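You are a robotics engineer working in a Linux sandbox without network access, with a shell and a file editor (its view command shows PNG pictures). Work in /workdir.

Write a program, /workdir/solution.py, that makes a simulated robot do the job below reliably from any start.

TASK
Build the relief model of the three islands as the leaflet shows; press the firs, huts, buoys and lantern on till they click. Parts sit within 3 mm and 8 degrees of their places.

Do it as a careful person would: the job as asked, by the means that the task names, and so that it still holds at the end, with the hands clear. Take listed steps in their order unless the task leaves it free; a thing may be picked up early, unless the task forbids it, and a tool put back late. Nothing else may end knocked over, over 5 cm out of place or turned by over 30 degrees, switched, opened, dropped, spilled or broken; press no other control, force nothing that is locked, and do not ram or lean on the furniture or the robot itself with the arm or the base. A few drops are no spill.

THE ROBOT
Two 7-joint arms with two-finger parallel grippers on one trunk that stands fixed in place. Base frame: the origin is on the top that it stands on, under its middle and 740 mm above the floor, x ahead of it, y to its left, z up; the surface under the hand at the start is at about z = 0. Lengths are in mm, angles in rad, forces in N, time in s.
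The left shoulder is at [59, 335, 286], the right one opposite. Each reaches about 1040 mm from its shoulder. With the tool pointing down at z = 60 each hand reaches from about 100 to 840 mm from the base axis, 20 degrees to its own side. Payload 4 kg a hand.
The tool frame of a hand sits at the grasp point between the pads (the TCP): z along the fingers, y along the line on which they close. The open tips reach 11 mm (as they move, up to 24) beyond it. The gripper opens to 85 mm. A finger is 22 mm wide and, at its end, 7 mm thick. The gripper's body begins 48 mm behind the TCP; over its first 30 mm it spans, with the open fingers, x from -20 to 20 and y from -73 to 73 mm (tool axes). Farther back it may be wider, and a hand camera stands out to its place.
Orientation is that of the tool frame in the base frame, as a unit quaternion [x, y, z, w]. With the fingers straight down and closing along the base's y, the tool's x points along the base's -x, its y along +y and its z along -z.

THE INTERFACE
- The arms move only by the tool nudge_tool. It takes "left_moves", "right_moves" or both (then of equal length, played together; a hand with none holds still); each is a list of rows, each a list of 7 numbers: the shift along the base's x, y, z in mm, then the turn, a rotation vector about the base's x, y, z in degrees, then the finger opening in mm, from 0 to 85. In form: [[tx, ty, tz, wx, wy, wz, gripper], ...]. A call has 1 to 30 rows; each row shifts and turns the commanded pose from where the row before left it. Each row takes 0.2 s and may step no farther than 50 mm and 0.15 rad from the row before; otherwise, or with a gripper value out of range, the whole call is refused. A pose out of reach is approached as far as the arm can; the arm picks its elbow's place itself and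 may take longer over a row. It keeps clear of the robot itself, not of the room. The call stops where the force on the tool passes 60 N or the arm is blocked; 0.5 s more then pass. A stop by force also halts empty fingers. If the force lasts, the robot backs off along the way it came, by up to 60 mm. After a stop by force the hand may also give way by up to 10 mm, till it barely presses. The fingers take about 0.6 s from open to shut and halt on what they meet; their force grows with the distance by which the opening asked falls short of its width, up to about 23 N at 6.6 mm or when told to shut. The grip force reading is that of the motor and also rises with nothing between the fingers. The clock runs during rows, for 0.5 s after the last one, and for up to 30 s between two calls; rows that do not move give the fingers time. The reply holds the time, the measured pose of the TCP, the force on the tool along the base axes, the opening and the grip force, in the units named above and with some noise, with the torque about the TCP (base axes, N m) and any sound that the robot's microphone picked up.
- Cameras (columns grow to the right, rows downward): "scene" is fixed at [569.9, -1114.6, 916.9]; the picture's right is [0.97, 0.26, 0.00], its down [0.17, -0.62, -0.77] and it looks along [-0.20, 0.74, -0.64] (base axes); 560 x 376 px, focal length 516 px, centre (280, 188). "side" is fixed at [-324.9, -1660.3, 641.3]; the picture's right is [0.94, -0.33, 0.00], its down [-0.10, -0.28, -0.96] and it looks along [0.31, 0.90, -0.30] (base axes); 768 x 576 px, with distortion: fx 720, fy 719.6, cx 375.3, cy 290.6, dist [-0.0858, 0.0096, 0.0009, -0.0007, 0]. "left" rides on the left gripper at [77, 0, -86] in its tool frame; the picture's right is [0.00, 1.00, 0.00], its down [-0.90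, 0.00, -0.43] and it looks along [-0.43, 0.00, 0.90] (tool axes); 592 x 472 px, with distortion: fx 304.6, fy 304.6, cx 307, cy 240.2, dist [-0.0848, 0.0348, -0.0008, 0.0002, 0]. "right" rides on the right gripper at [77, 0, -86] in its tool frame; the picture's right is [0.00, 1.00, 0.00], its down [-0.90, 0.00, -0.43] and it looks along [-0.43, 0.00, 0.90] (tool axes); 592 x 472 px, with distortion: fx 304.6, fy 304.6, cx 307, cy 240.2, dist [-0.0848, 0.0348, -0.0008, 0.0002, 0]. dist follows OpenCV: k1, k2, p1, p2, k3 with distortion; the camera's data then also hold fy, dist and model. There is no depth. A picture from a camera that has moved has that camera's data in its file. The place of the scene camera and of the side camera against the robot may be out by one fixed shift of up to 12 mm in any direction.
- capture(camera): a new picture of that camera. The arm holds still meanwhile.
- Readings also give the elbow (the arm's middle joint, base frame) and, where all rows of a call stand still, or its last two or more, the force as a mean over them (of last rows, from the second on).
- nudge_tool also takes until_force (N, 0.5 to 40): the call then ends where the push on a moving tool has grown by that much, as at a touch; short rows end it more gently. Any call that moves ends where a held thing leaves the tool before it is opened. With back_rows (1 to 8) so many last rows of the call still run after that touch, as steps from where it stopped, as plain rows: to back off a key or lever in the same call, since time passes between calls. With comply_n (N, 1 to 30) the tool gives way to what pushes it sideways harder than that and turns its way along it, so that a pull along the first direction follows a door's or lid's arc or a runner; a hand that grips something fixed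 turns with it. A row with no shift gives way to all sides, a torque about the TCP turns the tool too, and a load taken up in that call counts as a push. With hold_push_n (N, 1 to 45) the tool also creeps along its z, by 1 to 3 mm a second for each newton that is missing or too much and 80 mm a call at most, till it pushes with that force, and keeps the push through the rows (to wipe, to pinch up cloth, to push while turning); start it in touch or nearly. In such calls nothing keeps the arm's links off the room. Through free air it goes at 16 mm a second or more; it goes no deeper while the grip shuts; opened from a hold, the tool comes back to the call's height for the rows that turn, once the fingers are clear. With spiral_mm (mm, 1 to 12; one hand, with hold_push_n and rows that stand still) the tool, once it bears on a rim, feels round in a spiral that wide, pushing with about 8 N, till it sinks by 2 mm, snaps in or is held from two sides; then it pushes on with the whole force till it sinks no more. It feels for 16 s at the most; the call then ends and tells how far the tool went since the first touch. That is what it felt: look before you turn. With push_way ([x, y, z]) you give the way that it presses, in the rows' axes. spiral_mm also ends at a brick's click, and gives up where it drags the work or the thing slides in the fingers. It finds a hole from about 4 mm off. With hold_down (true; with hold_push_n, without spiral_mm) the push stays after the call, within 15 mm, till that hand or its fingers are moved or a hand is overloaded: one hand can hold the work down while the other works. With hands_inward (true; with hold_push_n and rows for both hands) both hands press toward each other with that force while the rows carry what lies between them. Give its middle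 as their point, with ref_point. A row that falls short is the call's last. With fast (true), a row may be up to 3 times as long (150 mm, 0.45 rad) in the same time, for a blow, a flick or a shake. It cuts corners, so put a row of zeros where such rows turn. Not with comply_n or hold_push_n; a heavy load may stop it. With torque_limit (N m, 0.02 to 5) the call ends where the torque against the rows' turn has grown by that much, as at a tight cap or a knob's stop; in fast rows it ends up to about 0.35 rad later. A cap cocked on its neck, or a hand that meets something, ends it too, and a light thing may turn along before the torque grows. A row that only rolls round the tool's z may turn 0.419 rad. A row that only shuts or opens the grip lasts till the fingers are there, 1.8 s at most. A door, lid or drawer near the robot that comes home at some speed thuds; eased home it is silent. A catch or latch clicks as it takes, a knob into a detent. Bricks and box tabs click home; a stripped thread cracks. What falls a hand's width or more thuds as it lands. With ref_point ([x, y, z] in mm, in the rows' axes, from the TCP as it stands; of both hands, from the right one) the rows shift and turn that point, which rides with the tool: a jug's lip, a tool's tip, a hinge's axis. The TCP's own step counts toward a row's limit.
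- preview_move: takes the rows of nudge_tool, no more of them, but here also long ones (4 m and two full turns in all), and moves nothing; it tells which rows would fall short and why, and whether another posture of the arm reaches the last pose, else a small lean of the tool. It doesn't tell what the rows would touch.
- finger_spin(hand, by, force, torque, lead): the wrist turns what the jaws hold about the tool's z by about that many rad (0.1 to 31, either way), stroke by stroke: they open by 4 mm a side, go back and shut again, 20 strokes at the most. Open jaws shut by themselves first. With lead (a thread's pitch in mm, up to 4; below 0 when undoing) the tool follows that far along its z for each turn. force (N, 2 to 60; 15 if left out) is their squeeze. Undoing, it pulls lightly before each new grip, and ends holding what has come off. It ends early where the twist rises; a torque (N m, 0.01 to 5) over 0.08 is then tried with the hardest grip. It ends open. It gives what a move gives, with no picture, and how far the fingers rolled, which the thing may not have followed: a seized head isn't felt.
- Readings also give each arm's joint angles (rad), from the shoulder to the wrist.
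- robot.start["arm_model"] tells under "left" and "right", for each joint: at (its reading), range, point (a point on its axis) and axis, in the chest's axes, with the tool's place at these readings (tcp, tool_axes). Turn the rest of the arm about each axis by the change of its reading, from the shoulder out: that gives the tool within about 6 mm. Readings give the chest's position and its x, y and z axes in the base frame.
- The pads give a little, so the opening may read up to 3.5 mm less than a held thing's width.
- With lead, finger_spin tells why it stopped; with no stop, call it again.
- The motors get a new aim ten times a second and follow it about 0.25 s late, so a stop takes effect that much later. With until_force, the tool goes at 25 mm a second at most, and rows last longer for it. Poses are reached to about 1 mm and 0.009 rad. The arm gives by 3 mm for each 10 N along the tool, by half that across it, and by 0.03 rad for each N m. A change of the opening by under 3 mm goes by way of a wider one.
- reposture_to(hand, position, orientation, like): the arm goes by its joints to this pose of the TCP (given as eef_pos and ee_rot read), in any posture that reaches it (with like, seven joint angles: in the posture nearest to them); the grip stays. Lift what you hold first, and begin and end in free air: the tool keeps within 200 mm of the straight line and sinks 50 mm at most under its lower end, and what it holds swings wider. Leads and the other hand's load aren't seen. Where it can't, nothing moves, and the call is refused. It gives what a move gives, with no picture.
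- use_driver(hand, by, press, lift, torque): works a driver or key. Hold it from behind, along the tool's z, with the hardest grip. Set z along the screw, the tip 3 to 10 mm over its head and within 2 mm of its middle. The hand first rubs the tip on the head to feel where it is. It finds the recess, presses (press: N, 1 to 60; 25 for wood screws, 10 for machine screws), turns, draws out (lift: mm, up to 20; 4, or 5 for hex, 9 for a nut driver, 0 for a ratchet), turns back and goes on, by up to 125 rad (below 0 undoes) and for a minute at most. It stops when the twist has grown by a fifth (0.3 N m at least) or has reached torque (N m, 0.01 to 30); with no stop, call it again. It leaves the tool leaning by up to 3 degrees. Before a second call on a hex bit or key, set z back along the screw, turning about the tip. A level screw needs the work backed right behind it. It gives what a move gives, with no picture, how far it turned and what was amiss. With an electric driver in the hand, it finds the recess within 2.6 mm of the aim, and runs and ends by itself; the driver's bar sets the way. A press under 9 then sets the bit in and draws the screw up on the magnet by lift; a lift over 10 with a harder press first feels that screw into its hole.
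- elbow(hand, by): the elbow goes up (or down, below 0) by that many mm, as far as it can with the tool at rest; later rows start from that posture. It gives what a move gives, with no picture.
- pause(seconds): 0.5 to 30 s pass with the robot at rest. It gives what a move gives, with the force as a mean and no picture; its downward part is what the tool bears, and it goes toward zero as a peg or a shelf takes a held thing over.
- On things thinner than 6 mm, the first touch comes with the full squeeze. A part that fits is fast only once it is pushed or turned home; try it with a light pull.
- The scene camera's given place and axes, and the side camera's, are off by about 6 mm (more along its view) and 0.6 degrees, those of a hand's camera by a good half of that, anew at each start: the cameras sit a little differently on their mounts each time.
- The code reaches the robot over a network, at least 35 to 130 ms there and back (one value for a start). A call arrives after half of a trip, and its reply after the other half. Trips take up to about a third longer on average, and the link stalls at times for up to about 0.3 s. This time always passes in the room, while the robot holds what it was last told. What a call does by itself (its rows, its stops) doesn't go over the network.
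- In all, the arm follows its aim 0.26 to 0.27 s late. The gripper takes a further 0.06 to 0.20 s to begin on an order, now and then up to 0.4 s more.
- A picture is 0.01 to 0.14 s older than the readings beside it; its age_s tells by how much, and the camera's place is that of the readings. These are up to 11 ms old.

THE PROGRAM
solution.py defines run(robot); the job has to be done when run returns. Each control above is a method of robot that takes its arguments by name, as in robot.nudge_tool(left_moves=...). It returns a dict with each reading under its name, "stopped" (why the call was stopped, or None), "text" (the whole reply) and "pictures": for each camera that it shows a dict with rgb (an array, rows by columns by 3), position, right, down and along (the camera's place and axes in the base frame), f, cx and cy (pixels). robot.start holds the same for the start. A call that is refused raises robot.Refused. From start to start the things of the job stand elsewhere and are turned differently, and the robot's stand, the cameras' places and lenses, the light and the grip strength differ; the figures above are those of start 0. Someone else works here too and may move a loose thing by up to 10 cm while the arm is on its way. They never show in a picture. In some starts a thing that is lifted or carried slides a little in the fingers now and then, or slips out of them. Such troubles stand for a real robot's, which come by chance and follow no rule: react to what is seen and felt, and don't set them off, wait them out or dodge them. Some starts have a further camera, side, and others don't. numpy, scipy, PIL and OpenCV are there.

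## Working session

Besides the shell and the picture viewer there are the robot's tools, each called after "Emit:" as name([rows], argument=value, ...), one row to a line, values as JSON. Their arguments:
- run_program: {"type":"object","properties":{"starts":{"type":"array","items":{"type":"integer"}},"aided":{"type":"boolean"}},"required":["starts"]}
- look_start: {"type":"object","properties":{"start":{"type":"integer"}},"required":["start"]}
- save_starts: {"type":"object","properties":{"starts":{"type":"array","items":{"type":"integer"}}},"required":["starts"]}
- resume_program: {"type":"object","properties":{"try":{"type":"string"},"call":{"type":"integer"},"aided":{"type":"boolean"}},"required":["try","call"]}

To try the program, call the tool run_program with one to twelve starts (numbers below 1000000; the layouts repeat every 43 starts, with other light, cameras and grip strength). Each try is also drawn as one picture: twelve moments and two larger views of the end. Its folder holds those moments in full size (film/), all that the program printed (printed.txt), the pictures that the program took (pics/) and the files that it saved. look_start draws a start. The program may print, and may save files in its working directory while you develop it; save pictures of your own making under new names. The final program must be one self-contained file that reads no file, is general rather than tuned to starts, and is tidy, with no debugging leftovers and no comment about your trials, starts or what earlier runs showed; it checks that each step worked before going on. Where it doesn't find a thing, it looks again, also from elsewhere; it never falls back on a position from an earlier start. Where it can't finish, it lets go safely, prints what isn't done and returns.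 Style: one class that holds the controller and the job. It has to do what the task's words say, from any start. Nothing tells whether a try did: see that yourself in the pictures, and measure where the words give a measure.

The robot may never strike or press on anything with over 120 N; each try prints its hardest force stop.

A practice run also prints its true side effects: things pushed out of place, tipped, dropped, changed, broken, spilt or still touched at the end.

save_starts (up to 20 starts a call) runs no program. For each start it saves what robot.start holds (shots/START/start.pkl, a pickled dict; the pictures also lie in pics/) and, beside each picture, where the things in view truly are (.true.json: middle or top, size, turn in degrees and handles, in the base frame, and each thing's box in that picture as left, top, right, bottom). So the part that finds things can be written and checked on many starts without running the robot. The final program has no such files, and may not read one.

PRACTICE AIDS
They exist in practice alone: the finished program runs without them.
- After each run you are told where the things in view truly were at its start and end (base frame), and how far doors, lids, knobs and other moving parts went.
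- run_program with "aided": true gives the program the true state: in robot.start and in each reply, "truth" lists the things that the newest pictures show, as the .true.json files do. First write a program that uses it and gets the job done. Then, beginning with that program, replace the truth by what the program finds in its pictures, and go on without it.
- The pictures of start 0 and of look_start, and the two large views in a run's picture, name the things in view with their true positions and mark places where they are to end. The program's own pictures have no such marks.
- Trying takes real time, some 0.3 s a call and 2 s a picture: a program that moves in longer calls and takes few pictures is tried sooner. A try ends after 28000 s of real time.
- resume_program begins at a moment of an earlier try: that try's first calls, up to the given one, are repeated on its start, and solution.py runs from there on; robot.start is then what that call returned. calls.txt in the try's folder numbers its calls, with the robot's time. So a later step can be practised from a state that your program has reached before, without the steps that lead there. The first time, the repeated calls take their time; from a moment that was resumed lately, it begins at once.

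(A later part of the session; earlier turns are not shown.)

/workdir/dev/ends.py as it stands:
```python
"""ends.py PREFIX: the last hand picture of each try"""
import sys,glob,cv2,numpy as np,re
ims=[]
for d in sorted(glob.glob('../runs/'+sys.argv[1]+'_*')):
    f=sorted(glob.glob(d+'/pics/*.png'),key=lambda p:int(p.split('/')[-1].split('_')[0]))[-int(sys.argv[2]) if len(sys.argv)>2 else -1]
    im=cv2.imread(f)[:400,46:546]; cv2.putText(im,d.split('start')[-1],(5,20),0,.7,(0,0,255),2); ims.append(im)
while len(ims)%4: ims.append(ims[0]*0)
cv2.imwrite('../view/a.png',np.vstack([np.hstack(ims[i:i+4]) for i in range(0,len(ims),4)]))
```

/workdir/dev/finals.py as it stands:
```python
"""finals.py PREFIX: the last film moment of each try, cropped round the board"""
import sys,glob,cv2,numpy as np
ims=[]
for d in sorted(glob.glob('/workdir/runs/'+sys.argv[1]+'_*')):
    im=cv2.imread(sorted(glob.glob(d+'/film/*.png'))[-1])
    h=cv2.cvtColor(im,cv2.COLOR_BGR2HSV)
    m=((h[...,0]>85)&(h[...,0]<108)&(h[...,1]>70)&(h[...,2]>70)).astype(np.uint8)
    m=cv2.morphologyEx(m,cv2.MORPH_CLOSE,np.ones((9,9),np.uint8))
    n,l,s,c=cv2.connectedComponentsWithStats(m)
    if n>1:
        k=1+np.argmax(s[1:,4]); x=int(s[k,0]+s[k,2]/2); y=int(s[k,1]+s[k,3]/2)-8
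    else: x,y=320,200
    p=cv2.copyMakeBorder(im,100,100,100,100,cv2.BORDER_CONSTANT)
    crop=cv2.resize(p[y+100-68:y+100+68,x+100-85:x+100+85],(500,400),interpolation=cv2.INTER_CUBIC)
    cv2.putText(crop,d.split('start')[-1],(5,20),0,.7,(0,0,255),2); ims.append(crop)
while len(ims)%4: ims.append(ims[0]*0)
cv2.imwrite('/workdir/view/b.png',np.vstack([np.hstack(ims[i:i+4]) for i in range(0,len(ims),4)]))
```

View /workdir/view/c.png

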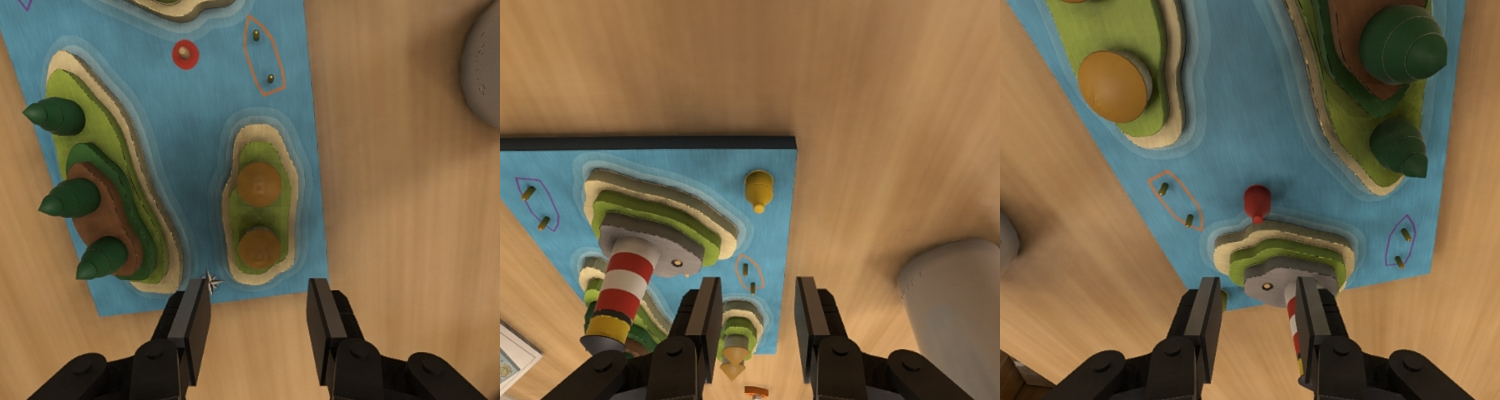

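Emit:
run_program(starts=[5059,5060,5061,5062,5063,5064,5065,5066,5067,5068,5069,5070])

```text
start 5059: the program ran to its end; ended at 1106 s after 508 calls; force stops 0; side effects: none; picture: runs/039_start5059/film.png
truly, at the start (base frame, mm): blue sea board middle [282.0, 30.0, 52.0], turned -90.0 degrees; long sand layer middle [190.0, -233.0, 6.0], turned -94.0 degrees; long meadow layer middle [429.0, 26.0, 6.0], turned -90.0 degrees; long forest layer middle [136.0, 22.0, 6.0], turned -105.0 degrees; long hilltop layer middle [209.0, 361.0, 6.0], turned 112.0 degrees; round sand layer middle [34.0, 144.0, 6.0], turned 52.0 degrees; round meadow layer middle [267.0, -225.0, 6.0], turned -91.0 degrees; round rock layer middle [357.0, -161.0, 6.0], turned 82.0 degrees; oval sand layer middle [370.0, 244.0, 6.0], turned -91.0 degrees; oval meadow layer middle [435.0, -169.0, 6.0], turned 72.0 degrees; lighthouse tower middle [302.0, -308.0, 22.0], turned -136.0 degrees; orange model boat middle [407.0, 400.0, 10.0], turned 63.0 degrees; purple model boat middle [197.0, 281.0, 10.0], turned 24.0 degrees; model fir middle [414.0, -347.0, 19.0], turned 79.0 degrees; model fir middle [116.0, 517.0, 19.0], turned -91.0 degrees; model fir middle [358.0, -298.0, 19.0], turned 149.0 degrees
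truly, at the end (base frame, mm): blue sea board middle [281.0, 30.0, 52.0], turned -91.0 degrees; long sand layer middle [328.0, 67.0, 24.0], turned -81.0 degrees; long meadow layer middle [328.0, 67.0, 35.0], turned -81.0 degrees; long forest layer middle [326.0, 83.0, 46.0], turned -81.0 degrees; long hilltop layer middle [325.0, 84.0, 57.0], turned -81.0 degrees; round sand layer middle [268.0, -57.0, 24.0], turned -29.0 degrees; round meadow layer middle [269.0, -58.0, 35.0], turned -29.0 degrees; round rock layer middle [269.0, -59.0, 46.0], turned -29.0 degrees; oval sand layer middle [232.0, 99.0, 24.0], turned -99.0 degrees; oval meadow layer middle [232.0, 98.0, 35.0], turned -98.0 degrees; lighthouse tower middle [278.0, -63.0, 73.0], turned 25.0 degrees; orange model boat middle [215.0, 1.0, 28.0], turned -79.0 degrees; purple model boat middle [350.0, -68.0, 28.0], turned 82.0 degrees; model fir middle [328.0, 67.0, 82.0], turned -99.0 degrees; model fir middle [322.0, 102.0, 82.0], turned 52.0 degrees; model fir middle [336.0, 21.0, 59.0], turned -178.0 degrees
Setback: the round rock left the fingers.
Setback: the red buoy sits badly in the fingers.
Setback: the red buoy is not where it was seen.
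The model is built.

start 5060: the program ran to its end; ended at 968 s after 453 calls; force stops 0; side effects: none; picture: runs/039_start5060/film.png
truly, at the start (base frame, mm): blue sea board middle [315.0, -11.0, 52.0], turned -89.0 degrees; long sand layer middle [525.0, -366.0, 6.0], turned 57.0 degrees; long meadow layer middle [455.0, -24.0, 6.0], turned -90.0 degrees; long forest layer middle [143.0, 101.0, 6.0], turned 167.0 degrees; long hilltop layer middle [295.0, 280.0, 6.0], turned 47.0 degrees; round sand layer middle [179.0, 239.0, 6.0], turned -129.0 degrees; round meadow layer middle [378.0, -341.0, 6.0], turned 98.0 degrees; round rock layer middle [123.0, -60.0, 6.0], turned -34.0 degrees; oval sand layer middle [472.0, 139.0, 6.0], turned -103.0 degrees; oval meadow layer middle [392.0, -219.0, 6.0], turned -125.0 degrees; lighthouse tower middle [277.0, -393.0, 22.0], turned -150.0 degrees; orange model boat middle [302.0, 182.0, 10.0], turned 127.0 degrees; purple model boat middle [489.0, 419.0, 10.0], turned -79.0 degrees; model fir middle [280.0, -185.0, 19.0], turned 52.0 degrees; model fir middle [390.0, 211.0, 19.0], turned -38.0 degrees; model fir middle [142.0, -124.0, 19.0], turned -112.0 degrees
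truly, at the end (base frame, mm): blue sea board middle [315.0, -10.0, 52.0], turned -89.0 degrees; long sand layer middle [361.0, 29.0, 24.0], turned -79.0 degrees; long meadow layer middle [362.0, 28.0, 35.0], turned -79.0 degrees; long forest layer middle [358.0, 44.0, 46.0], turned -79.0 degrees; long hilltop layer middle [358.0, 46.0, 57.0], turned -79.0 degrees; round sand layer middle [304.0, -98.0, 24.0], turned -27.0 degrees; round meadow layer middle [305.0, -98.0, 35.0], turned -27.0 degrees; round rock layer middle [306.0, -99.0, 46.0], turned -27.0 degrees; oval sand layer middle [264.0, 57.0, 24.0], turned -97.0 degrees; oval meadow layer middle [264.0, 56.0, 35.0], turned -97.0 degrees; lighthouse tower middle [314.0, -103.0, 73.0], turned -2.0 degrees; orange model boat middle [249.0, -40.0, 28.0], turned -77.0 degrees; purple model boat middle [387.0, -107.0, 28.0], turned 83.0 degrees; model fir middle [370.0, -18.0, 59.0], turned 60.0 degrees; model fir middle [361.0, 28.0, 82.0], turned -21.0 degrees; model fir middle [355.0, 63.0, 82.0], turned -102.0 degrees
Setback: the fingers did not close on the oval sand.
The model is built.

start 5061: the program ran to its end; ended at 965 s after 439 calls; force stops 0; side effects: none; picture: runs/039_start5061/film.png
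truly, at the start (base frame, mm): blue sea board middle [325.0, -311.0, 52.0], turned -90.0 degrees; long sand layer middle [96.0, -512.0, 6.0], turned 56.0 degrees; long meadow layer middle [469.0, -369.0, 6.0], turned -92.0 degrees; long forest layer middle [179.0, -106.0, 6.0], turned 110.0 degrees; long hilltop layer middle [388.0, -26.0, 6.0], turned 142.0 degrees; round sand layer middle [291.0, -101.0, 6.0], turned -83.0 degrees; round meadow layer middle [248.0, -796.0, 6.0], turned 131.0 degrees; round rock layer middle [420.0, -557.0, 6.0], turned 60.0 degrees; oval sand layer middle [482.0, -178.0, 6.0], turned -92.0 degrees; oval meadow layer middle [511.0, -633.0, 6.0], turned -91.0 degrees; lighthouse tower middle [240.0, -604.0, 22.0], turned -15.0 degrees; orange model boat middle [112.0, 4.0, 10.0], turned 157.0 degrees; purple model boat middle [544.0, -25.0, 10.0], turned -36.0 degrees; model fir middle [155.0, -374.0, 19.0], turned 127.0 degrees; model fir middle [467.0, -83.0, 19.0], turned -160.0 degrees; model fir middle [291.0, -523.0, 19.0], turned -155.0 degrees
truly, at the end (base frame, mm): blue sea board middle [325.0, -311.0, 52.0], turned -90.0 degrees; long sand layer middle [372.0, -273.0, 24.0], turned -80.0 degrees; long meadow layer middle [372.0, -275.0, 35.0], turned -80.0 degrees; long forest layer middle [369.0, -258.0, 46.0], turned -80.0 degrees; long hilltop layer middle [369.0, -256.0, 57.0], turned -80.0 degrees; round sand layer middle [313.0, -399.0, 24.0], turned -28.0 degrees; round meadow layer middle [315.0, -400.0, 35.0], turned -28.0 degrees; round rock layer middle [315.0, -400.0, 46.0], turned -28.0 degrees; oval sand layer middle [275.0, -243.0, 24.0], turned -98.0 degrees; oval meadow layer middle [275.0,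 -245.0, 35.0], turned -98.0 degrees; lighthouse tower middle [323.0, -404.0, 73.0], turned 82.0 degrees; orange model boat middle [260.0, -341.0, 28.0], turned -78.0 degrees; purple model boat middle [396.0, -409.0, 28.0], turned 82.0 degrees; model fir middle [372.0, -274.0, 82.0], turned 66.0 degrees; model fir middle [366.0, -239.0, 82.0], turned 99.0 degrees; model fir middle [380.0, -320.0, 59.0], turned -93.0 degrees
The model is built.

start 5062: the program ran to its end; ended at 946 s after 446 calls; force stops 0; side effects: none; picture: runs/039_start5062/film.png
truly, at the start (base frame, mm): blue sea board middle [269.0, -52.0, 52.0], turned 3.0 degrees; long sand layer middle [234.0, -321.0, 6.0], turned -176.0 degrees; long meadow layer middle [499.0, -31.0, 6.0], turned -92.0 degrees; long forest layer middle [140.0, 137.0, 6.0], turned -24.0 degrees; long hilltop layer middle [243.0, 248.0, 6.0], turned -27.0 degrees; round sand layer middle [290.0, 352.0, 6.0], turned -169.0 degrees; round meadow layer middle [573.0, -315.0, 6.0], turned -80.0 degrees; round rock layer middle [401.0, -477.0, 6.0], turned -128.0 degrees; oval sand layer middle [473.0, 152.0, 6.0], turned -71.0 degrees; oval meadow layer middle [490.0, -187.0, 6.0], turned -73.0 degrees; lighthouse tower middle [371.0, -211.0, 22.0], turned 153.0 degrees; orange model boat middle [323.0, 254.0, 10.0], turned 73.0 degrees; purple model boat middle [52.0, 110.0, 10.0], turned -107.0 degrees; model fir middle [186.0, -187.0, 19.0], turned 21.0 degrees; model fir middle [229.0, 87.0, 19.0], turned -35.0 degrees; model fir middle [444.0, -283.0, 19.0], turned 57.0 degrees
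truly, at the end (base frame, mm): blue sea board middle [270.0, -52.0, 52.0], turned 3.0 degrees; long sand layer middle [229.0, -7.0, 24.0], turned 13.0 degrees; long meadow layer middle [231.0, -6.0, 35.0], turned 13.0 degrees; long forest layer middle [214.0, -10.0, 46.0], turned 13.0 degrees; long hilltop layer middle [213.0, -10.0, 57.0], turned 13.0 degrees; round sand layer middle [358.0, -59.0, 24.0], turned 65.0 degrees; round meadow layer middle [359.0, -58.0, 35.0], turned 65.0 degrees; round rock layer middle [359.0, -58.0, 46.0], turned 65.0 degrees; oval sand layer middle [204.0, -104.0, 24.0], turned -5.0 degrees; oval meadow layer middle [205.0, -105.0, 35.0], turned -5.0 degrees; lighthouse tower middle [363.0, -50.0, 73.0], turned 14.0 degrees; orange model boat middle [302.0, -116.0, 28.0], turned 15.0 degrees; purple model boat middle [364.0, 23.0, 28.0], turned 175.0 degrees; model fir middle [230.0, -6.0, 82.0], turned 51.0 degrees; model fir middle [275.0, 4.0, 59.0], turned 3.0 degrees; model fir middle [195.0, -14.0, 82.0], turned 66.0 degrees
Setback: the round sand left the fingers.
The model is built.

start 5063: the program ran to its end; ended at 1012 s after 471 calls; force stops 0; side effects: none; picture: runs/039_start5063/film.png
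truly, at the start (base frame, mm): blue sea board middle [332.0, -120.0, 52.0], turned -90.0 degrees; long sand layer middle [227.0, -380.0, 6.0], turned -85.0 degrees; long meadow layer middle [477.0, -126.0, 6.0], turned -90.0 degrees; long forest layer middle [379.0, 127.0, 6.0], turned 90.0 degrees; long hilltop layer middle [140.0, -51.0, 6.0], turned 29.0 degrees; round sand layer middle [483.0, 233.0, 6.0], turned 92.0 degrees; round meadow layer middle [339.0, -325.0, 6.0], turned -99.0 degrees; round rock layer middle [453.0, -492.0, 6.0], turned -116.0 degrees; oval sand layer middle [492.0, 63.0, 6.0], turned -97.0 degrees; oval meadow layer middle [464.0, -289.0, 6.0], turned -88.0 degrees; lighthouse tower middle [438.0, -394.0, 22.0], turned 122.0 degrees; orange model boat middle [241.0, 162.0, 10.0], turned 59.0 degrees; purple model boat middle [333.0, 285.0, 10.0], turned -146.0 degrees; model fir middle [91.0, -208.0, 19.0], turned -56.0 degrees; model fir middle [89.0, 125.0, 19.0], turned -50.0 degrees; model fir middle [344.0, -429.0, 19.0], turned 18.0 degrees
truly, at the end (base frame, mm): blue sea board middle [332.0, -120.0, 52.0], turned -90.0 degrees; long sand layer middle [380.0, -83.0, 24.0], turned -80.0 degrees; long meadow layer middle [380.0, -83.0, 35.0], turned -80.0 degrees; long forest layer middle [377.0, -67.0, 46.0], turned -80.0 degrees; long hilltop layer middle [377.0, -66.0, 57.0], turned -80.0 degrees; round sand layer middle [320.0, -208.0, 24.0], turned -28.0 degrees; round meadow layer middle [322.0, -209.0, 35.0], turned -28.0 degrees; round rock layer middle [322.0, -210.0, 46.0], turned -28.0 degrees; oval sand layer middle [282.0, -53.0, 24.0], turned -98.0 degrees; oval meadow layer middle [283.0, -53.0, 35.0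], turned -98.0 degrees; lighthouse tower middle [330.0, -214.0, 73.0], turned -82.0 degrees; orange model boat middle [267.0, -149.0, 28.0], turned -78.0 degrees; purple model boat middle [403.0, -218.0, 28.0], turned 82.0 degrees; model fir middle [380.0, -83.0, 82.0], turned 87.0 degrees; model fir middle [373.0, -48.0, 82.0], turned 179.0 degrees; model fir middle [388.0, -129.0, 59.0], turned 101.0 degrees
Setback: the fingers did not close on the round sand.
Setback: the long hilltop left the fingers.
The model is built.

start 5064: the program ran to its end; ended at 947 s after 443 calls; force stops 0; side effects: none; picture: runs/039_start5064/film.png
truly, at the start (base frame, mm): blue sea board middle [334.0, 85.0, 52.0], turned -90.0 degrees; long sand layer middle [260.0, -310.0, 6.0], turned 175.0 degrees; long meadow layer middle [484.0, 84.0, 6.0], turned -86.0 degrees; long forest layer middle [468.0, 368.0, 6.0], turned -176.0 degrees; long hilltop layer middle [492.0, 465.0, 6.0], turned -173.0 degrees; round sand layer middle [209.0, 359.0, 6.0], turned 78.0 degrees; round meadow layer middle [331.0, -206.0, 6.0], turned -56.0 degrees; round rock layer middle [140.0, -185.0, 6.0], turned 161.0 degrees; oval sand layer middle [484.0, 240.0, 6.0], turned -91.0 degrees; oval meadow layer middle [470.0, -69.0, 6.0], turned -100.0 degrees; lighthouse tower middle [302.0, -102.0, 22.0], turned -71.0 degrees; orange model boat middle [365.0, 388.0, 10.0], turned -4.0 degrees; purple model boat middle [353.0, 447.0, 10.0], turned 138.0 degrees; model fir middle [82.0, 14.0, 19.0], turned 149.0 degrees; model fir middle [140.0, 244.0, 19.0], turned 159.0 degrees; model fir middle [449.0, -170.0, 19.0], turned 167.0 degrees
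truly, at the end (base frame, mm): blue sea board middle [334.0, 85.0, 52.0], turned -90.0 degrees; long sand layer middle [380.0, 123.0, 24.0], turned -80.0 degrees; long meadow layer middle [381.0, 123.0, 35.0], turned -80.0 degrees; long forest layer middle [377.0, 139.0, 46.0], turned -80.0 degrees; long hilltop layer middle [377.0, 141.0, 57.0], turned -80.0 degrees; round sand layer middle [322.0, -4.0, 24.0], turned -28.0 degrees; round meadow layer middle [323.0, -3.0, 35.0], turned -28.0 degrees; round rock layer middle [324.0, -4.0, 46.0], turned -27.0 degrees; oval sand layer middle [283.0, 152.0, 24.0], turned -98.0 degrees; oval meadow layer middle [283.0, 151.0, 35.0], turned -98.0 degrees; lighthouse tower middle [332.0, -8.0, 73.0], turned -35.0 degrees; orange model boat middle [268.0, 55.0, 28.0], turned -78.0 degrees; purple model boat middle [404.0, -12.0, 28.0], turned 83.0 degrees; model fir middle [374.0, 158.0, 82.0], turned -155.0 degrees; model fir middle [381.0, 122.0, 82.0], turned 41.0 degrees; model fir middle [389.0, 77.0, 59.0], turned -146.0 degrees
Setback: the purple boat left the fingers.
The model is built.

start 5065: the program ran to its end; ended at 958 s after 454 calls; force stops 0; side effects: none; picture: runs/039_start5065/film.png
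truly, at the start (base frame, mm): blue sea board middle [332.0, -420.0, 52.0], turned -90.0 degrees; long sand layer middle [118.0, -548.0, 6.0], turned 49.0 degrees; long meadow layer middle [489.0, -421.0, 6.0], turned -93.0 degrees; long forest layer middle [423.0, -188.0, 6.0], turned -88.0 degrees; long hilltop layer middle [529.0, -94.0, 6.0], turned -21.0 degrees; round sand layer middle [222.0, -117.0, 6.0], turned 32.0 degrees; round meadow layer middle [149.0, -837.0, 6.0], turned 27.0 degrees; round rock layer middle [302.0, -771.0, 6.0], turned 174.0 degrees; oval sand layer middle [501.0, -235.0, 6.0], turned -91.0 degrees; oval meadow layer middle [476.0, -650.0, 6.0], turned -109.0 degrees; lighthouse tower middle [271.0, -830.0, 22.0], turned -34.0 degrees; orange model boat middle [297.0, -35.0, 10.0], turned -9.0 degrees; purple model boat middle [140.0, -293.0, 10.0], turned 103.0 degrees; model fir middle [483.0, -740.0, 19.0], turned -137.0 degrees; model fir middle [129.0, -387.0, 19.0], turned -149.0 degrees; model fir middle [491.0, -803.0, 19.0], turned -169.0 degrees
truly, at the end (base frame, mm): blue sea board middle [331.0, -420.0, 52.0], turned -90.0 degrees; long sand layer middle [379.0, -382.0, 24.0], turned -80.0 degrees; long meadow layer middle [379.0, -383.0, 35.0], turned -80.0 degrees; long forest layer middle [376.0, -366.0, 46.0], turned -80.0 degrees; long hilltop layer middle [376.0, -366.0, 57.0], turned -80.0 degrees; round sand layer middle [320.0, -508.0, 24.0], turned -28.0 degrees; round meadow layer middle [320.0, -508.0, 35.0], turned -27.0 degrees; round rock layer middle [321.0, -509.0, 46.0], turned -28.0 degrees; oval sand layer middle [282.0, -352.0, 24.0], turned -98.0 degrees; oval meadow layer middle [282.0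, -352.0, 35.0], turned -98.0 degrees; lighthouse tower middle [329.0, -513.0, 73.0], turned 176.0 degrees; orange model boat middle [266.0, -449.0, 28.0], turned -78.0 degrees; purple model boat middle [402.0, -519.0, 28.0], turned 82.0 degrees; model fir middle [379.0, -383.0, 82.0], turned 109.0 degrees; model fir middle [387.0, -428.0, 59.0], turned 4.0 degrees; model fir middle [373.0, -348.0, 82.0], turned -132.0 degrees
Setback: the round meadow left the fingers.
Setback: the purple boat left the fingers.
The model is built.

start 5066: the program ran to its end; ended at 995 s after 463 calls; force stops 0; side effects: none; picture: runs/039_start5066/film.png
truly, at the start (base frame, mm): blue sea board middle [337.0, 70.0, 52.0], turned -89.0 degrees; long sand layer middle [240.0, -176.0, 6.0], turned -90.0 degrees; long meadow layer middle [479.0, 90.0, 6.0], turned -91.0 degrees; long forest layer middle [440.0, 409.0, 6.0], turned -7.0 degrees; long hilltop layer middle [265.0, 356.0, 6.0], turned 11.0 degrees; round sand layer middle [126.0, 179.0, 6.0], turned -159.0 degrees; round meadow layer middle [412.0, -211.0, 6.0], turned 92.0 degrees; round rock layer middle [158.0, -48.0, 6.0], turned 164.0 degrees; oval sand layer middle [487.0, 246.0, 6.0], turned -84.0 degrees; oval meadow layer middle [515.0, -76.0, 6.0], turned -89.0 degrees; lighthouse tower middle [132.0, -139.0, 22.0], turned -72.0 degrees; orange model boat middle [309.0, 467.0, 10.0], turned -68.0 degrees; purple model boat middle [416.0, 292.0, 10.0], turned 3.0 degrees; model fir middle [116.0, 84.0, 19.0], turned -11.0 degrees; model fir middle [463.0, 462.0, 19.0], turned 179.0 degrees; model fir middle [343.0, -210.0, 19.0], turned -51.0 degrees
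truly, at the end (base frame, mm): blue sea board middle [337.0, 70.0, 52.0], turned -88.0 degrees; long sand layer middle [383.0, 110.0, 24.0], turned -78.0 degrees; long meadow layer middle [383.0, 108.0, 35.0], turned -78.0 degrees; long forest layer middle [379.0, 125.0, 46.0], turned -78.0 degrees; long hilltop layer middle [379.0, 126.0, 57.0], turned -79.0 degrees; round sand layer middle [328.0, -18.0, 24.0], turned -26.0 degrees; round meadow layer middle [329.0, -19.0, 35.0], turned -26.0 degrees; round rock layer middle [329.0, -19.0, 46.0], turned -26.0 degrees; oval sand layer middle [285.0, 136.0, 24.0], turned -96.0 degrees; oval meadow layer middle [285.0, 136.0, 35.0], turned -97.0 degrees; lighthouse tower middle [338.0, -23.0, 73.0], turned 129.0 degrees; orange model boat middle [272.0, 39.0, 28.0], turned -76.0 degrees; purple model boat middle [410.0, -26.0, 28.0], turned 84.0 degrees; model fir middle [383.0, 108.0, 82.0], turned -149.0 degrees; model fir middle [376.0, 143.0, 82.0], turned 134.0 degrees; model fir middle [392.0, 63.0, 59.0], turned 46.0 degrees
Setback: the fir left the fingers.
Setback: the hut left the fingers.
The model is built.

start 5067: the program ran to its end; ended at 1010 s after 490 calls; force stops 0; side effects: none; picture: runs/039_start5067/film.png
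truly, at the start (base frame, mm): blue sea board middle [323.0, -119.0, 52.0], turned -90.0 degrees; long sand layer middle [259.0, -365.0, 6.0], turned -98.0 degrees; long meadow layer middle [469.0, -114.0, 6.0], turned -87.0 degrees; long forest layer middle [373.0, 89.0, 6.0], turned 102.0 degrees; long hilltop layer middle [483.0, 164.0, 6.0], turned -165.0 degrees; round sand layer middle [162.0, -64.0, 6.0], turned -95.0 degrees; round meadow layer middle [345.0, -378.0, 6.0], turned 90.0 degrees; round rock layer middle [457.0, -434.0, 6.0], turned -157.0 degrees; oval sand layer middle [462.0, 42.0, 6.0], turned -89.0 degrees; oval meadow layer middle [507.0, -261.0, 6.0], turned -93.0 degrees; lighthouse tower middle [464.0, -498.0, 22.0], turned -22.0 degrees; orange model boat middle [134.0, 71.0, 10.0], turned -138.0 degrees; purple model boat middle [351.0, 301.0, 10.0], turned 12.0 degrees; model fir middle [308.0, -521.0, 19.0], turned -115.0 degrees; model fir middle [310.0, 171.0, 19.0], turned 95.0 degrees; model fir middle [433.0, -348.0, 19.0], turned -128.0 degrees
truly, at the end (base frame, mm): blue sea board middle [323.0, -119.0, 52.0], turned -91.0 degrees; long sand layer middle [370.0, -82.0, 24.0], turned -81.0 degrees; long meadow layer middle [370.0, -83.0, 35.0], turned -81.0 degrees; long forest layer middle [368.0, -66.0, 46.0], turned -81.0 degrees; long hilltop layer middle [367.0, -65.0, 57.0], turned -80.0 degrees; round sand layer middle [310.0, -207.0, 24.0], turned -29.0 degrees; round meadow layer middle [311.0, -208.0, 35.0], turned -29.0 degrees; round rock layer middle [312.0, -208.0, 46.0], turned -28.0 degrees; oval sand layer middle [274.0, -51.0, 24.0], turned -99.0 degrees; oval meadow layer middle [274.0, -52.0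, 35.0], turned -99.0 degrees; lighthouse tower middle [319.0, -213.0, 73.0], turned 53.0 degrees; orange model boat middle [257.0, -147.0, 28.0], turned -79.0 degrees; purple model boat middle [392.0, -218.0, 28.0], turned 81.0 degrees; model fir middle [365.0, -47.0, 82.0], turned 85.0 degrees; model fir middle [370.0, -83.0, 82.0], turned 101.0 degrees; model fir middle [378.0, -128.0, 59.0], turned -69.0 degrees
Setback: the long meadow left the fingers.
Setback: the round meadow left the fingers.
The model is built.

start 5068: the program ran to its end; ended at 991 s after 460 calls; force stops 0; side effects: none; picture: runs/039_start5068/film.png
truly, at the start (base frame, mm): blue sea board middle [282.0, -270.0, 52.0], turned -90.0 degrees; long sand layer middle [194.0, -519.0, 6.0], turned -89.0 degrees; long meadow layer middle [434.0, -263.0, 6.0], turned -84.0 degrees; long forest layer middle [181.0, -49.0, 6.0], turned 99.0 degrees; long hilltop layer middle [165.0, 124.0, 6.0], turned -115.0 degrees; round sand layer middle [35.0, -177.0, 6.0], turned -120.0 degrees; round meadow layer middle [447.0, -598.0, 6.0], turned -34.0 degrees; round rock layer middle [-17.0, -432.0, 6.0], turned -155.0 degrees; oval sand layer middle [431.0, -104.0, 6.0], turned -92.0 degrees; oval meadow layer middle [377.0, -474.0, 6.0], turned -80.0 degrees; lighthouse tower middle [257.0, -479.0, 22.0], turned 143.0 degrees; orange model boat middle [254.0, 45.0, 10.0], turned -134.0 degrees; purple model boat middle [353.0, -42.0, 10.0], turned 35.0 degrees; model fir middle [350.0, -619.0, 19.0], turned -123.0 degrees; model fir middle [545.0, -20.0, 19.0], turned 160.0 degrees; model fir middle [76.0, -652.0, 19.0], turned 63.0 degrees
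truly, at the end (base frame, mm): blue sea board middle [281.0, -270.0, 52.0], turned -90.0 degrees; long sand layer middle [328.0, -232.0, 24.0], turned -80.0 degrees; long meadow layer middle [328.0, -234.0, 35.0], turned -80.0 degrees; long forest layer middle [325.0, -217.0, 46.0], turned -80.0 degrees; long hilltop layer middle [325.0, -215.0, 57.0], turned -80.0 degrees; round sand layer middle [270.0, -358.0, 24.0], turned -28.0 degrees; round meadow layer middle [270.0, -359.0, 35.0], turned -28.0 degrees; round rock layer middle [271.0, -359.0, 46.0], turned -28.0 degrees; oval sand layer middle [231.0, -203.0, 24.0], turned -98.0 degrees; oval meadow layer middle [232.0, -203.0, 35.0], turned -98.0 degrees; lighthouse tower middle [279.0, -364.0, 73.0], turned 174.0 degrees; orange model boat middle [216.0, -300.0, 28.0], turned -78.0 degrees; purple model boat middle [352.0, -368.0, 28.0], turned 82.0 degrees; model fir middle [336.0, -279.0, 59.0], turned -88.0 degrees; model fir middle [328.0, -233.0, 82.0], turned 171.0 degrees; model fir middle [322.0, -198.0, 82.0], turned -72.0 degrees
Setback: the fir is not where it was seen.
The model is built.

start 5069: the program ran to its end; ended at 894 s after 409 calls; force stops 0; side effects: none; picture: runs/039_start5069/film.png
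truly, at the start (base frame, mm): blue sea board middle [320.0, -123.0, 52.0], turned -92.0 degrees; long sand layer middle [118.0, -116.0, 6.0], turned 117.0 degrees; long meadow layer middle [468.0, -122.0, 6.0], turned -96.0 degrees; long forest layer middle [559.0, 213.0, 6.0], turned -73.0 degrees; long hilltop layer middle [370.0, 136.0, 6.0], turned -30.0 degrees; round sand layer middle [172.0, 97.0, 6.0], turned 11.0 degrees; round meadow layer middle [219.0, -417.0, 6.0], turned -102.0 degrees; round rock layer middle [411.0, -426.0, 6.0], turned -13.0 degrees; oval sand layer middle [503.0, 33.0, 6.0], turned -90.0 degrees; oval meadow layer middle [489.0, -294.0, 6.0], turned -72.0 degrees; lighthouse tower middle [362.0, -359.0, 22.0], turned -149.0 degrees; orange model boat middle [489.0, 123.0, 10.0], turned -167.0 degrees; purple model boat middle [263.0, 241.0, 10.0], turned 39.0 degrees; model fir middle [366.0, -603.0, 19.0], turned 18.0 degrees; model fir middle [141.0, 27.0, 19.0], turned 63.0 degrees; model fir middle [283.0, -355.0, 19.0], turned -174.0 degrees
truly, at the end (base frame, mm): blue sea board middle [320.0, -123.0, 52.0], turned -92.0 degrees; long sand layer middle [368.0, -86.0, 24.0], turned -82.0 degrees; long meadow layer middle [369.0, -87.0, 35.0], turned -82.0 degrees; long forest layer middle [366.0, -71.0, 46.0], turned -82.0 degrees; long hilltop layer middle [366.0, -70.0, 57.0], turned -82.0 degrees; round sand layer middle [305.0, -210.0, 24.0], turned -30.0 degrees; round meadow layer middle [307.0, -211.0, 35.0], turned -29.0 degrees; round rock layer middle [308.0, -211.0, 46.0], turned -29.0 degrees; oval sand layer middle [273.0, -54.0, 24.0], turned -100.0 degrees; oval meadow layer middle [273.0, -54.0,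 35.0], turned -100.0 degrees; lighthouse tower middle [315.0, -216.0, 73.0], turned 52.0 degrees; orange model boat middle [254.0, -150.0, 28.0], turned -80.0 degrees; purple model boat middle [387.0, -223.0, 28.0], turned 80.0 degrees; model fir middle [363.0, -52.0, 82.0], turned -152.0 degrees; model fir middle [369.0, -87.0, 82.0], turned 49.0 degrees; model fir middle [375.0, -133.0, 59.0], turned -84.0 degrees
The model is built.

start 5070: the program ran to its end; ended at 935 s after 447 calls; force stops 0; side effects: none; picture: runs/039_start5070/film.png
truly, at the start (base frame, mm): blue sea board middle [332.0, -220.0, 52.0], turned -90.0 degrees; long sand layer middle [198.0, -517.0, 6.0], turned 176.0 degrees; long meadow layer middle [478.0, -209.0, 6.0], turned -84.0 degrees; long forest layer middle [267.0, 47.0, 6.0], turned -19.0 degrees; long hilltop layer middle [460.0, 203.0, 6.0], turned -175.0 degrees; round sand layer middle [456.0, 71.0, 6.0], turned 2.0 degrees; round meadow layer middle [589.0, -513.0, 6.0], turned -130.0 degrees; round rock layer middle [103.0, -226.0, 6.0], turned 13.0 degrees; oval sand layer middle [484.0, -60.0, 6.0], turned -91.0 degrees; oval meadow layer middle [472.0, -377.0, 6.0], turned -94.0 degrees; lighthouse tower middle [322.0, -437.0, 22.0], turned 60.0 degrees; orange model boat middle [324.0, -30.0, 10.0], turned -171.0 degrees; purple model boat middle [98.0, 190.0, 10.0], turned -157.0 degrees; model fir middle [138.0, -581.0, 19.0], turned 16.0 degrees; model fir middle [154.0, -31.0, 19.0], turned 121.0 degrees; model fir middle [382.0, -438.0, 19.0], turned -151.0 degrees
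truly, at the end (base frame, mm): blue sea board middle [332.0, -220.0, 52.0], turned -90.0 degrees; long sand layer middle [379.0, -183.0, 24.0], turned -80.0 degrees; long meadow layer middle [379.0, -184.0, 35.0], turned -81.0 degrees; long forest layer middle [376.0, -167.0, 46.0], turned -80.0 degrees; long hilltop layer middle [376.0, -166.0, 57.0], turned -80.0 degrees; round sand layer middle [319.0, -308.0, 24.0], turned -28.0 degrees; round meadow layer middle [320.0, -309.0, 35.0], turned -28.0 degrees; round rock layer middle [321.0, -309.0, 46.0], turned -28.0 degrees; oval sand layer middle [282.0, -153.0, 24.0], turned -98.0 degrees; oval meadow layer middle [283.0, -153.0, 35.0], turned -98.0 degrees; lighthouse tower middle [329.0, -313.0, 73.0], turned 100.0 degrees; orange model boat middle [266.0, -249.0, 28.0], turned -78.0 degrees; purple model boat middle [401.0, -318.0, 28.0], turned 82.0 degrees; model fir middle [373.0, -148.0, 82.0], turned 91.0 degrees; model fir middle [379.0, -184.0, 82.0], turned -119.0 degrees; model fir middle [387.0, -229.0, 59.0], turned -75.0 degrees
The model is built.
```

```bash
cd /workdir; python3 dev/finals.py 039; (cd dev; python3 ends.py 039); python3 - <<'E'
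import glob,re
for d in sorted(glob.glob('runs/03[89]_*')):
    calls=[l.split() for l in open(d+'/calls.txt')]
    seq=''.join({'capture':'C','nudge_tool':'n','reposture_to':'R'}.get(c[3],'?') for c in calls)
    # three or more contact stretches in a row, each ended by one picture: pick, insert, then presses
    parts=seq.split('C'); runs=[];k=0
    for p in parts:
        if p.count('n')>=4 and p.endswith('n'): k+=1
        else:
            if k>2: runs.append(k)
            k=0
    print(d[-4:],runs)
E
cat runs/03[89]_*/printed.txt | sed -E 's/the (long|round|oval|purple|orange|red|yellow) [a-z]+/the X/; s/the (fir|hut|lantern|tower)/the X/' | sort | uniq -c; grep -l "left the fingers" runs/03[89]_*/printed.txt | wc -l; sed -n 60,135p solution.py; sed -n 295,318p solution.py
```

```text
5047 []
5048 [3]
5049 []
5050 [4]
5051 []
5052 []
5053 []
5054 []
5055 []
5056 []
5057 []
5058 []
5059 [3]
5060 [3]
5061 []
5062 []
5063 [3]
5064 []
5065 []
5066 []
5067 [3, 3]
5068 [3]
5069 []
5070 []
      1 Setback: the X cannot be put on with this grip.
      2 Setback: the X is not where it was seen.
     15 Setback: the X left the fingers.
      1 Setback: the X sits badly in the fingers.
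      5 Setback: the fingers did not close on the X.
      1 Setback: the left camera could not be calibrated.
     24 The model is built.
12


def between(pose, goal, step=30.0):
    """Poses on the straight way to the goal, at most step and 6 degrees apart."""
    count = int(max(distance(goal, pose) / step, angle_between(goal, pose) / 6)) + 1
    shift, turn = (goal - pose)[:3, 3], spin_vector(goal[:3, :3] @ pose[:3, :3].T)
    return [frame(pose[:3, 3] + share * shift, turn=spin(share * turn) @ pose[:3, :3])
            for share in np.arange(1, count + 1) / count]


def tilt_of(pose):
    """The angle in degrees between the pose's z and the vertical."""
    return np.degrees(np.arccos(np.clip(pose[2, 2], -1, 1)))


def heading_of(pose):
    return np.degrees(np.arctan2(pose[1, 0], pose[0, 0]))


def unit(vectors):
    return vectors / np.maximum(np.linalg.norm(vectors, axis=-1, keepdims=True), 1e-9)


def lattice(xs, ys, z):
    """Points at height z, in rows of equal y."""
    x, y = np.meshgrid(xs, ys)
    return np.stack([x, y, np.full(x.shape, float(z))], -1)


# ---------------------------------------------------------------- the kit

# Red, green and blue, in a picture that is balanced on the colour of the table.
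COLOURS = {
    'any': (0, 0, 0), 'table': (200, 152, 95), 'sea': (112, 160, 170), 'shoal': (136, 175, 179),
    'surf': (175, 200, 193), 'beach': (230, 208, 165), 'rim': (25, 35, 38),
    'sand': (238, 213, 148), 'meadow': (162, 171, 66), 'forest': (80, 114, 55),
    'hilltop': (152, 103, 64), 'rock': (162, 144, 121), 'fir': (56, 82, 46), 'red': (172, 54, 36),
    'yellow': (200, 155, 40), 'white': (225, 203, 170), 'wood': (215, 165, 108),
    'thatch': (180, 128, 53), 'slate': (80, 71, 61), 'orange': (205, 116, 48),
    'purple': (118, 80, 114),
}
INK = {name: number for number, name in enumerate(COLOURS)}
PALETTE = np.array(list(COLOURS.values()), np.float32)
WARM_SHADE = np.array([0.13, -0.03, -0.2], np.float32)

BOARD_SIZE = (280.0, 190.0)
BOARD_FEET = 2.8
BOARD_TOP = 18.0
LAYER_HEIGHT = 11.0
# Islands, buoys and boats on the board: x, y and heading of each; then x and height of its pegs.
SITES = {
    'long': ((-54.76, 44.23, 9.95), ((-18, 53), (18, 53), (64, 31))),
    'round': ((87.25, -13.29, 62.0), ((-12.5, 31), (12.5, 86))),
    'oval': ((-67.15, -50.02, -8.05), ((-20, 31), (20, 31))),
    'yellow buoy': ((117.95, -74.0, 0.0), ((0, 9),)),
    'red buoy': ((36.0, -17.9, 0.0), ((0, 9),)),
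    'purple boat': ((101.03, 69.84, 172.0), ((-13, 11), (13, 11))),
    'orange boat': ((25.9, -66.21, 12.0), ((-13, 11), (13, 11))),
}
# The leaflet's order: the part, its site, its x on the site and the number of layers under it.
STEPS = (
    ('long sand', 'long', 0, 0), ('oval sand', 'oval', 0, 0), ('round sand', 'round', 0, 0),
    ('long meadow', 'long', 0, 1), ('oval meadow', 'oval', 0, 1), ('round meadow', 'round', 0, 1),
    ('round rock', 'round', 0, 2), ('long forest', 'long', 0, 2), ('long hilltop', 'long', 0, 3),
    ('tower', 'round', 12.5, 3), ('lantern', 'round', 12.5, 7),
    ('fir', 'long', 64, 2), ('fir', 'long', 18, 4), ('fir', 'long', -18, 4),
    ('hut', 'oval', 20, 2), ('hut', 'oval', -20, 2),
    ('yellow buoy', 'yellow buoy', 0, 0), ('red buoy', 'red buoy', 0, 0),
    ('purple boat', 'purple boat', 0, 0), ('orange boat', 'orange boat', 0, 0),
)
CLICKING = ('lantern', 'fir', 'hut', 'yellow buoy', 'red buoy')
OUTLINES = {
    'long sand': [
        (-68.9, -7.6), (-67.9, -11.8), (-64.2, -15.7), (-49.4, -23.3), (-40.6, -25.8),
        (-25.6, -27.2), (8.4, -24.2), (48.2, -28.0), (58.3, -27.6), (64.1, -26.5), (95.2, -14.5),
        (100.3, -11.6), (102.5, -8.6), (102.8, -5.4), (100.6, 0.1), (96.6, 4.8), (87.9, 11.6),
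    rim = across * firsts[chosen] + (1 - across) * seconds[chosen]
    return Record(points=out * rim + (1 - out) * centres[chosen],
                  normals=shape.normals[faces[chosen]], inks=np.array(shape.inks)[faces[chosen]])


def site_pose(site, x=0.0, z=0.0):
    """The pose on the board of a point of a site, z above the board's top."""
    across, along, heading = SITES[site][0]
    return frame((across, along, BOARD_TOP + z), heading) @ frame((x, 0, 0))


def make_step(kind, site, x, layers):
    """A step: its part's seat on the board, and the x and height of the pegs as seen from there."""
    height = layers * LAYER_HEIGHT
    pegs = [(at - x, top - height) for at, top in SITES[site][1]
            if top > height and (kind not in PROFILES or at == x)]
    return Record(kind=kind, site=site, seat=site_pose(site, x, height), pegs=pegs,
                  entry=max(top for _, top in pegs), clicks=kind in CLICKING, done=False,
                  stuck=False, misses=0)


def make_part(kind):
    """The shape of a part, with its key colour, its outline and its skin."""
    if kind in PROFILES:
```

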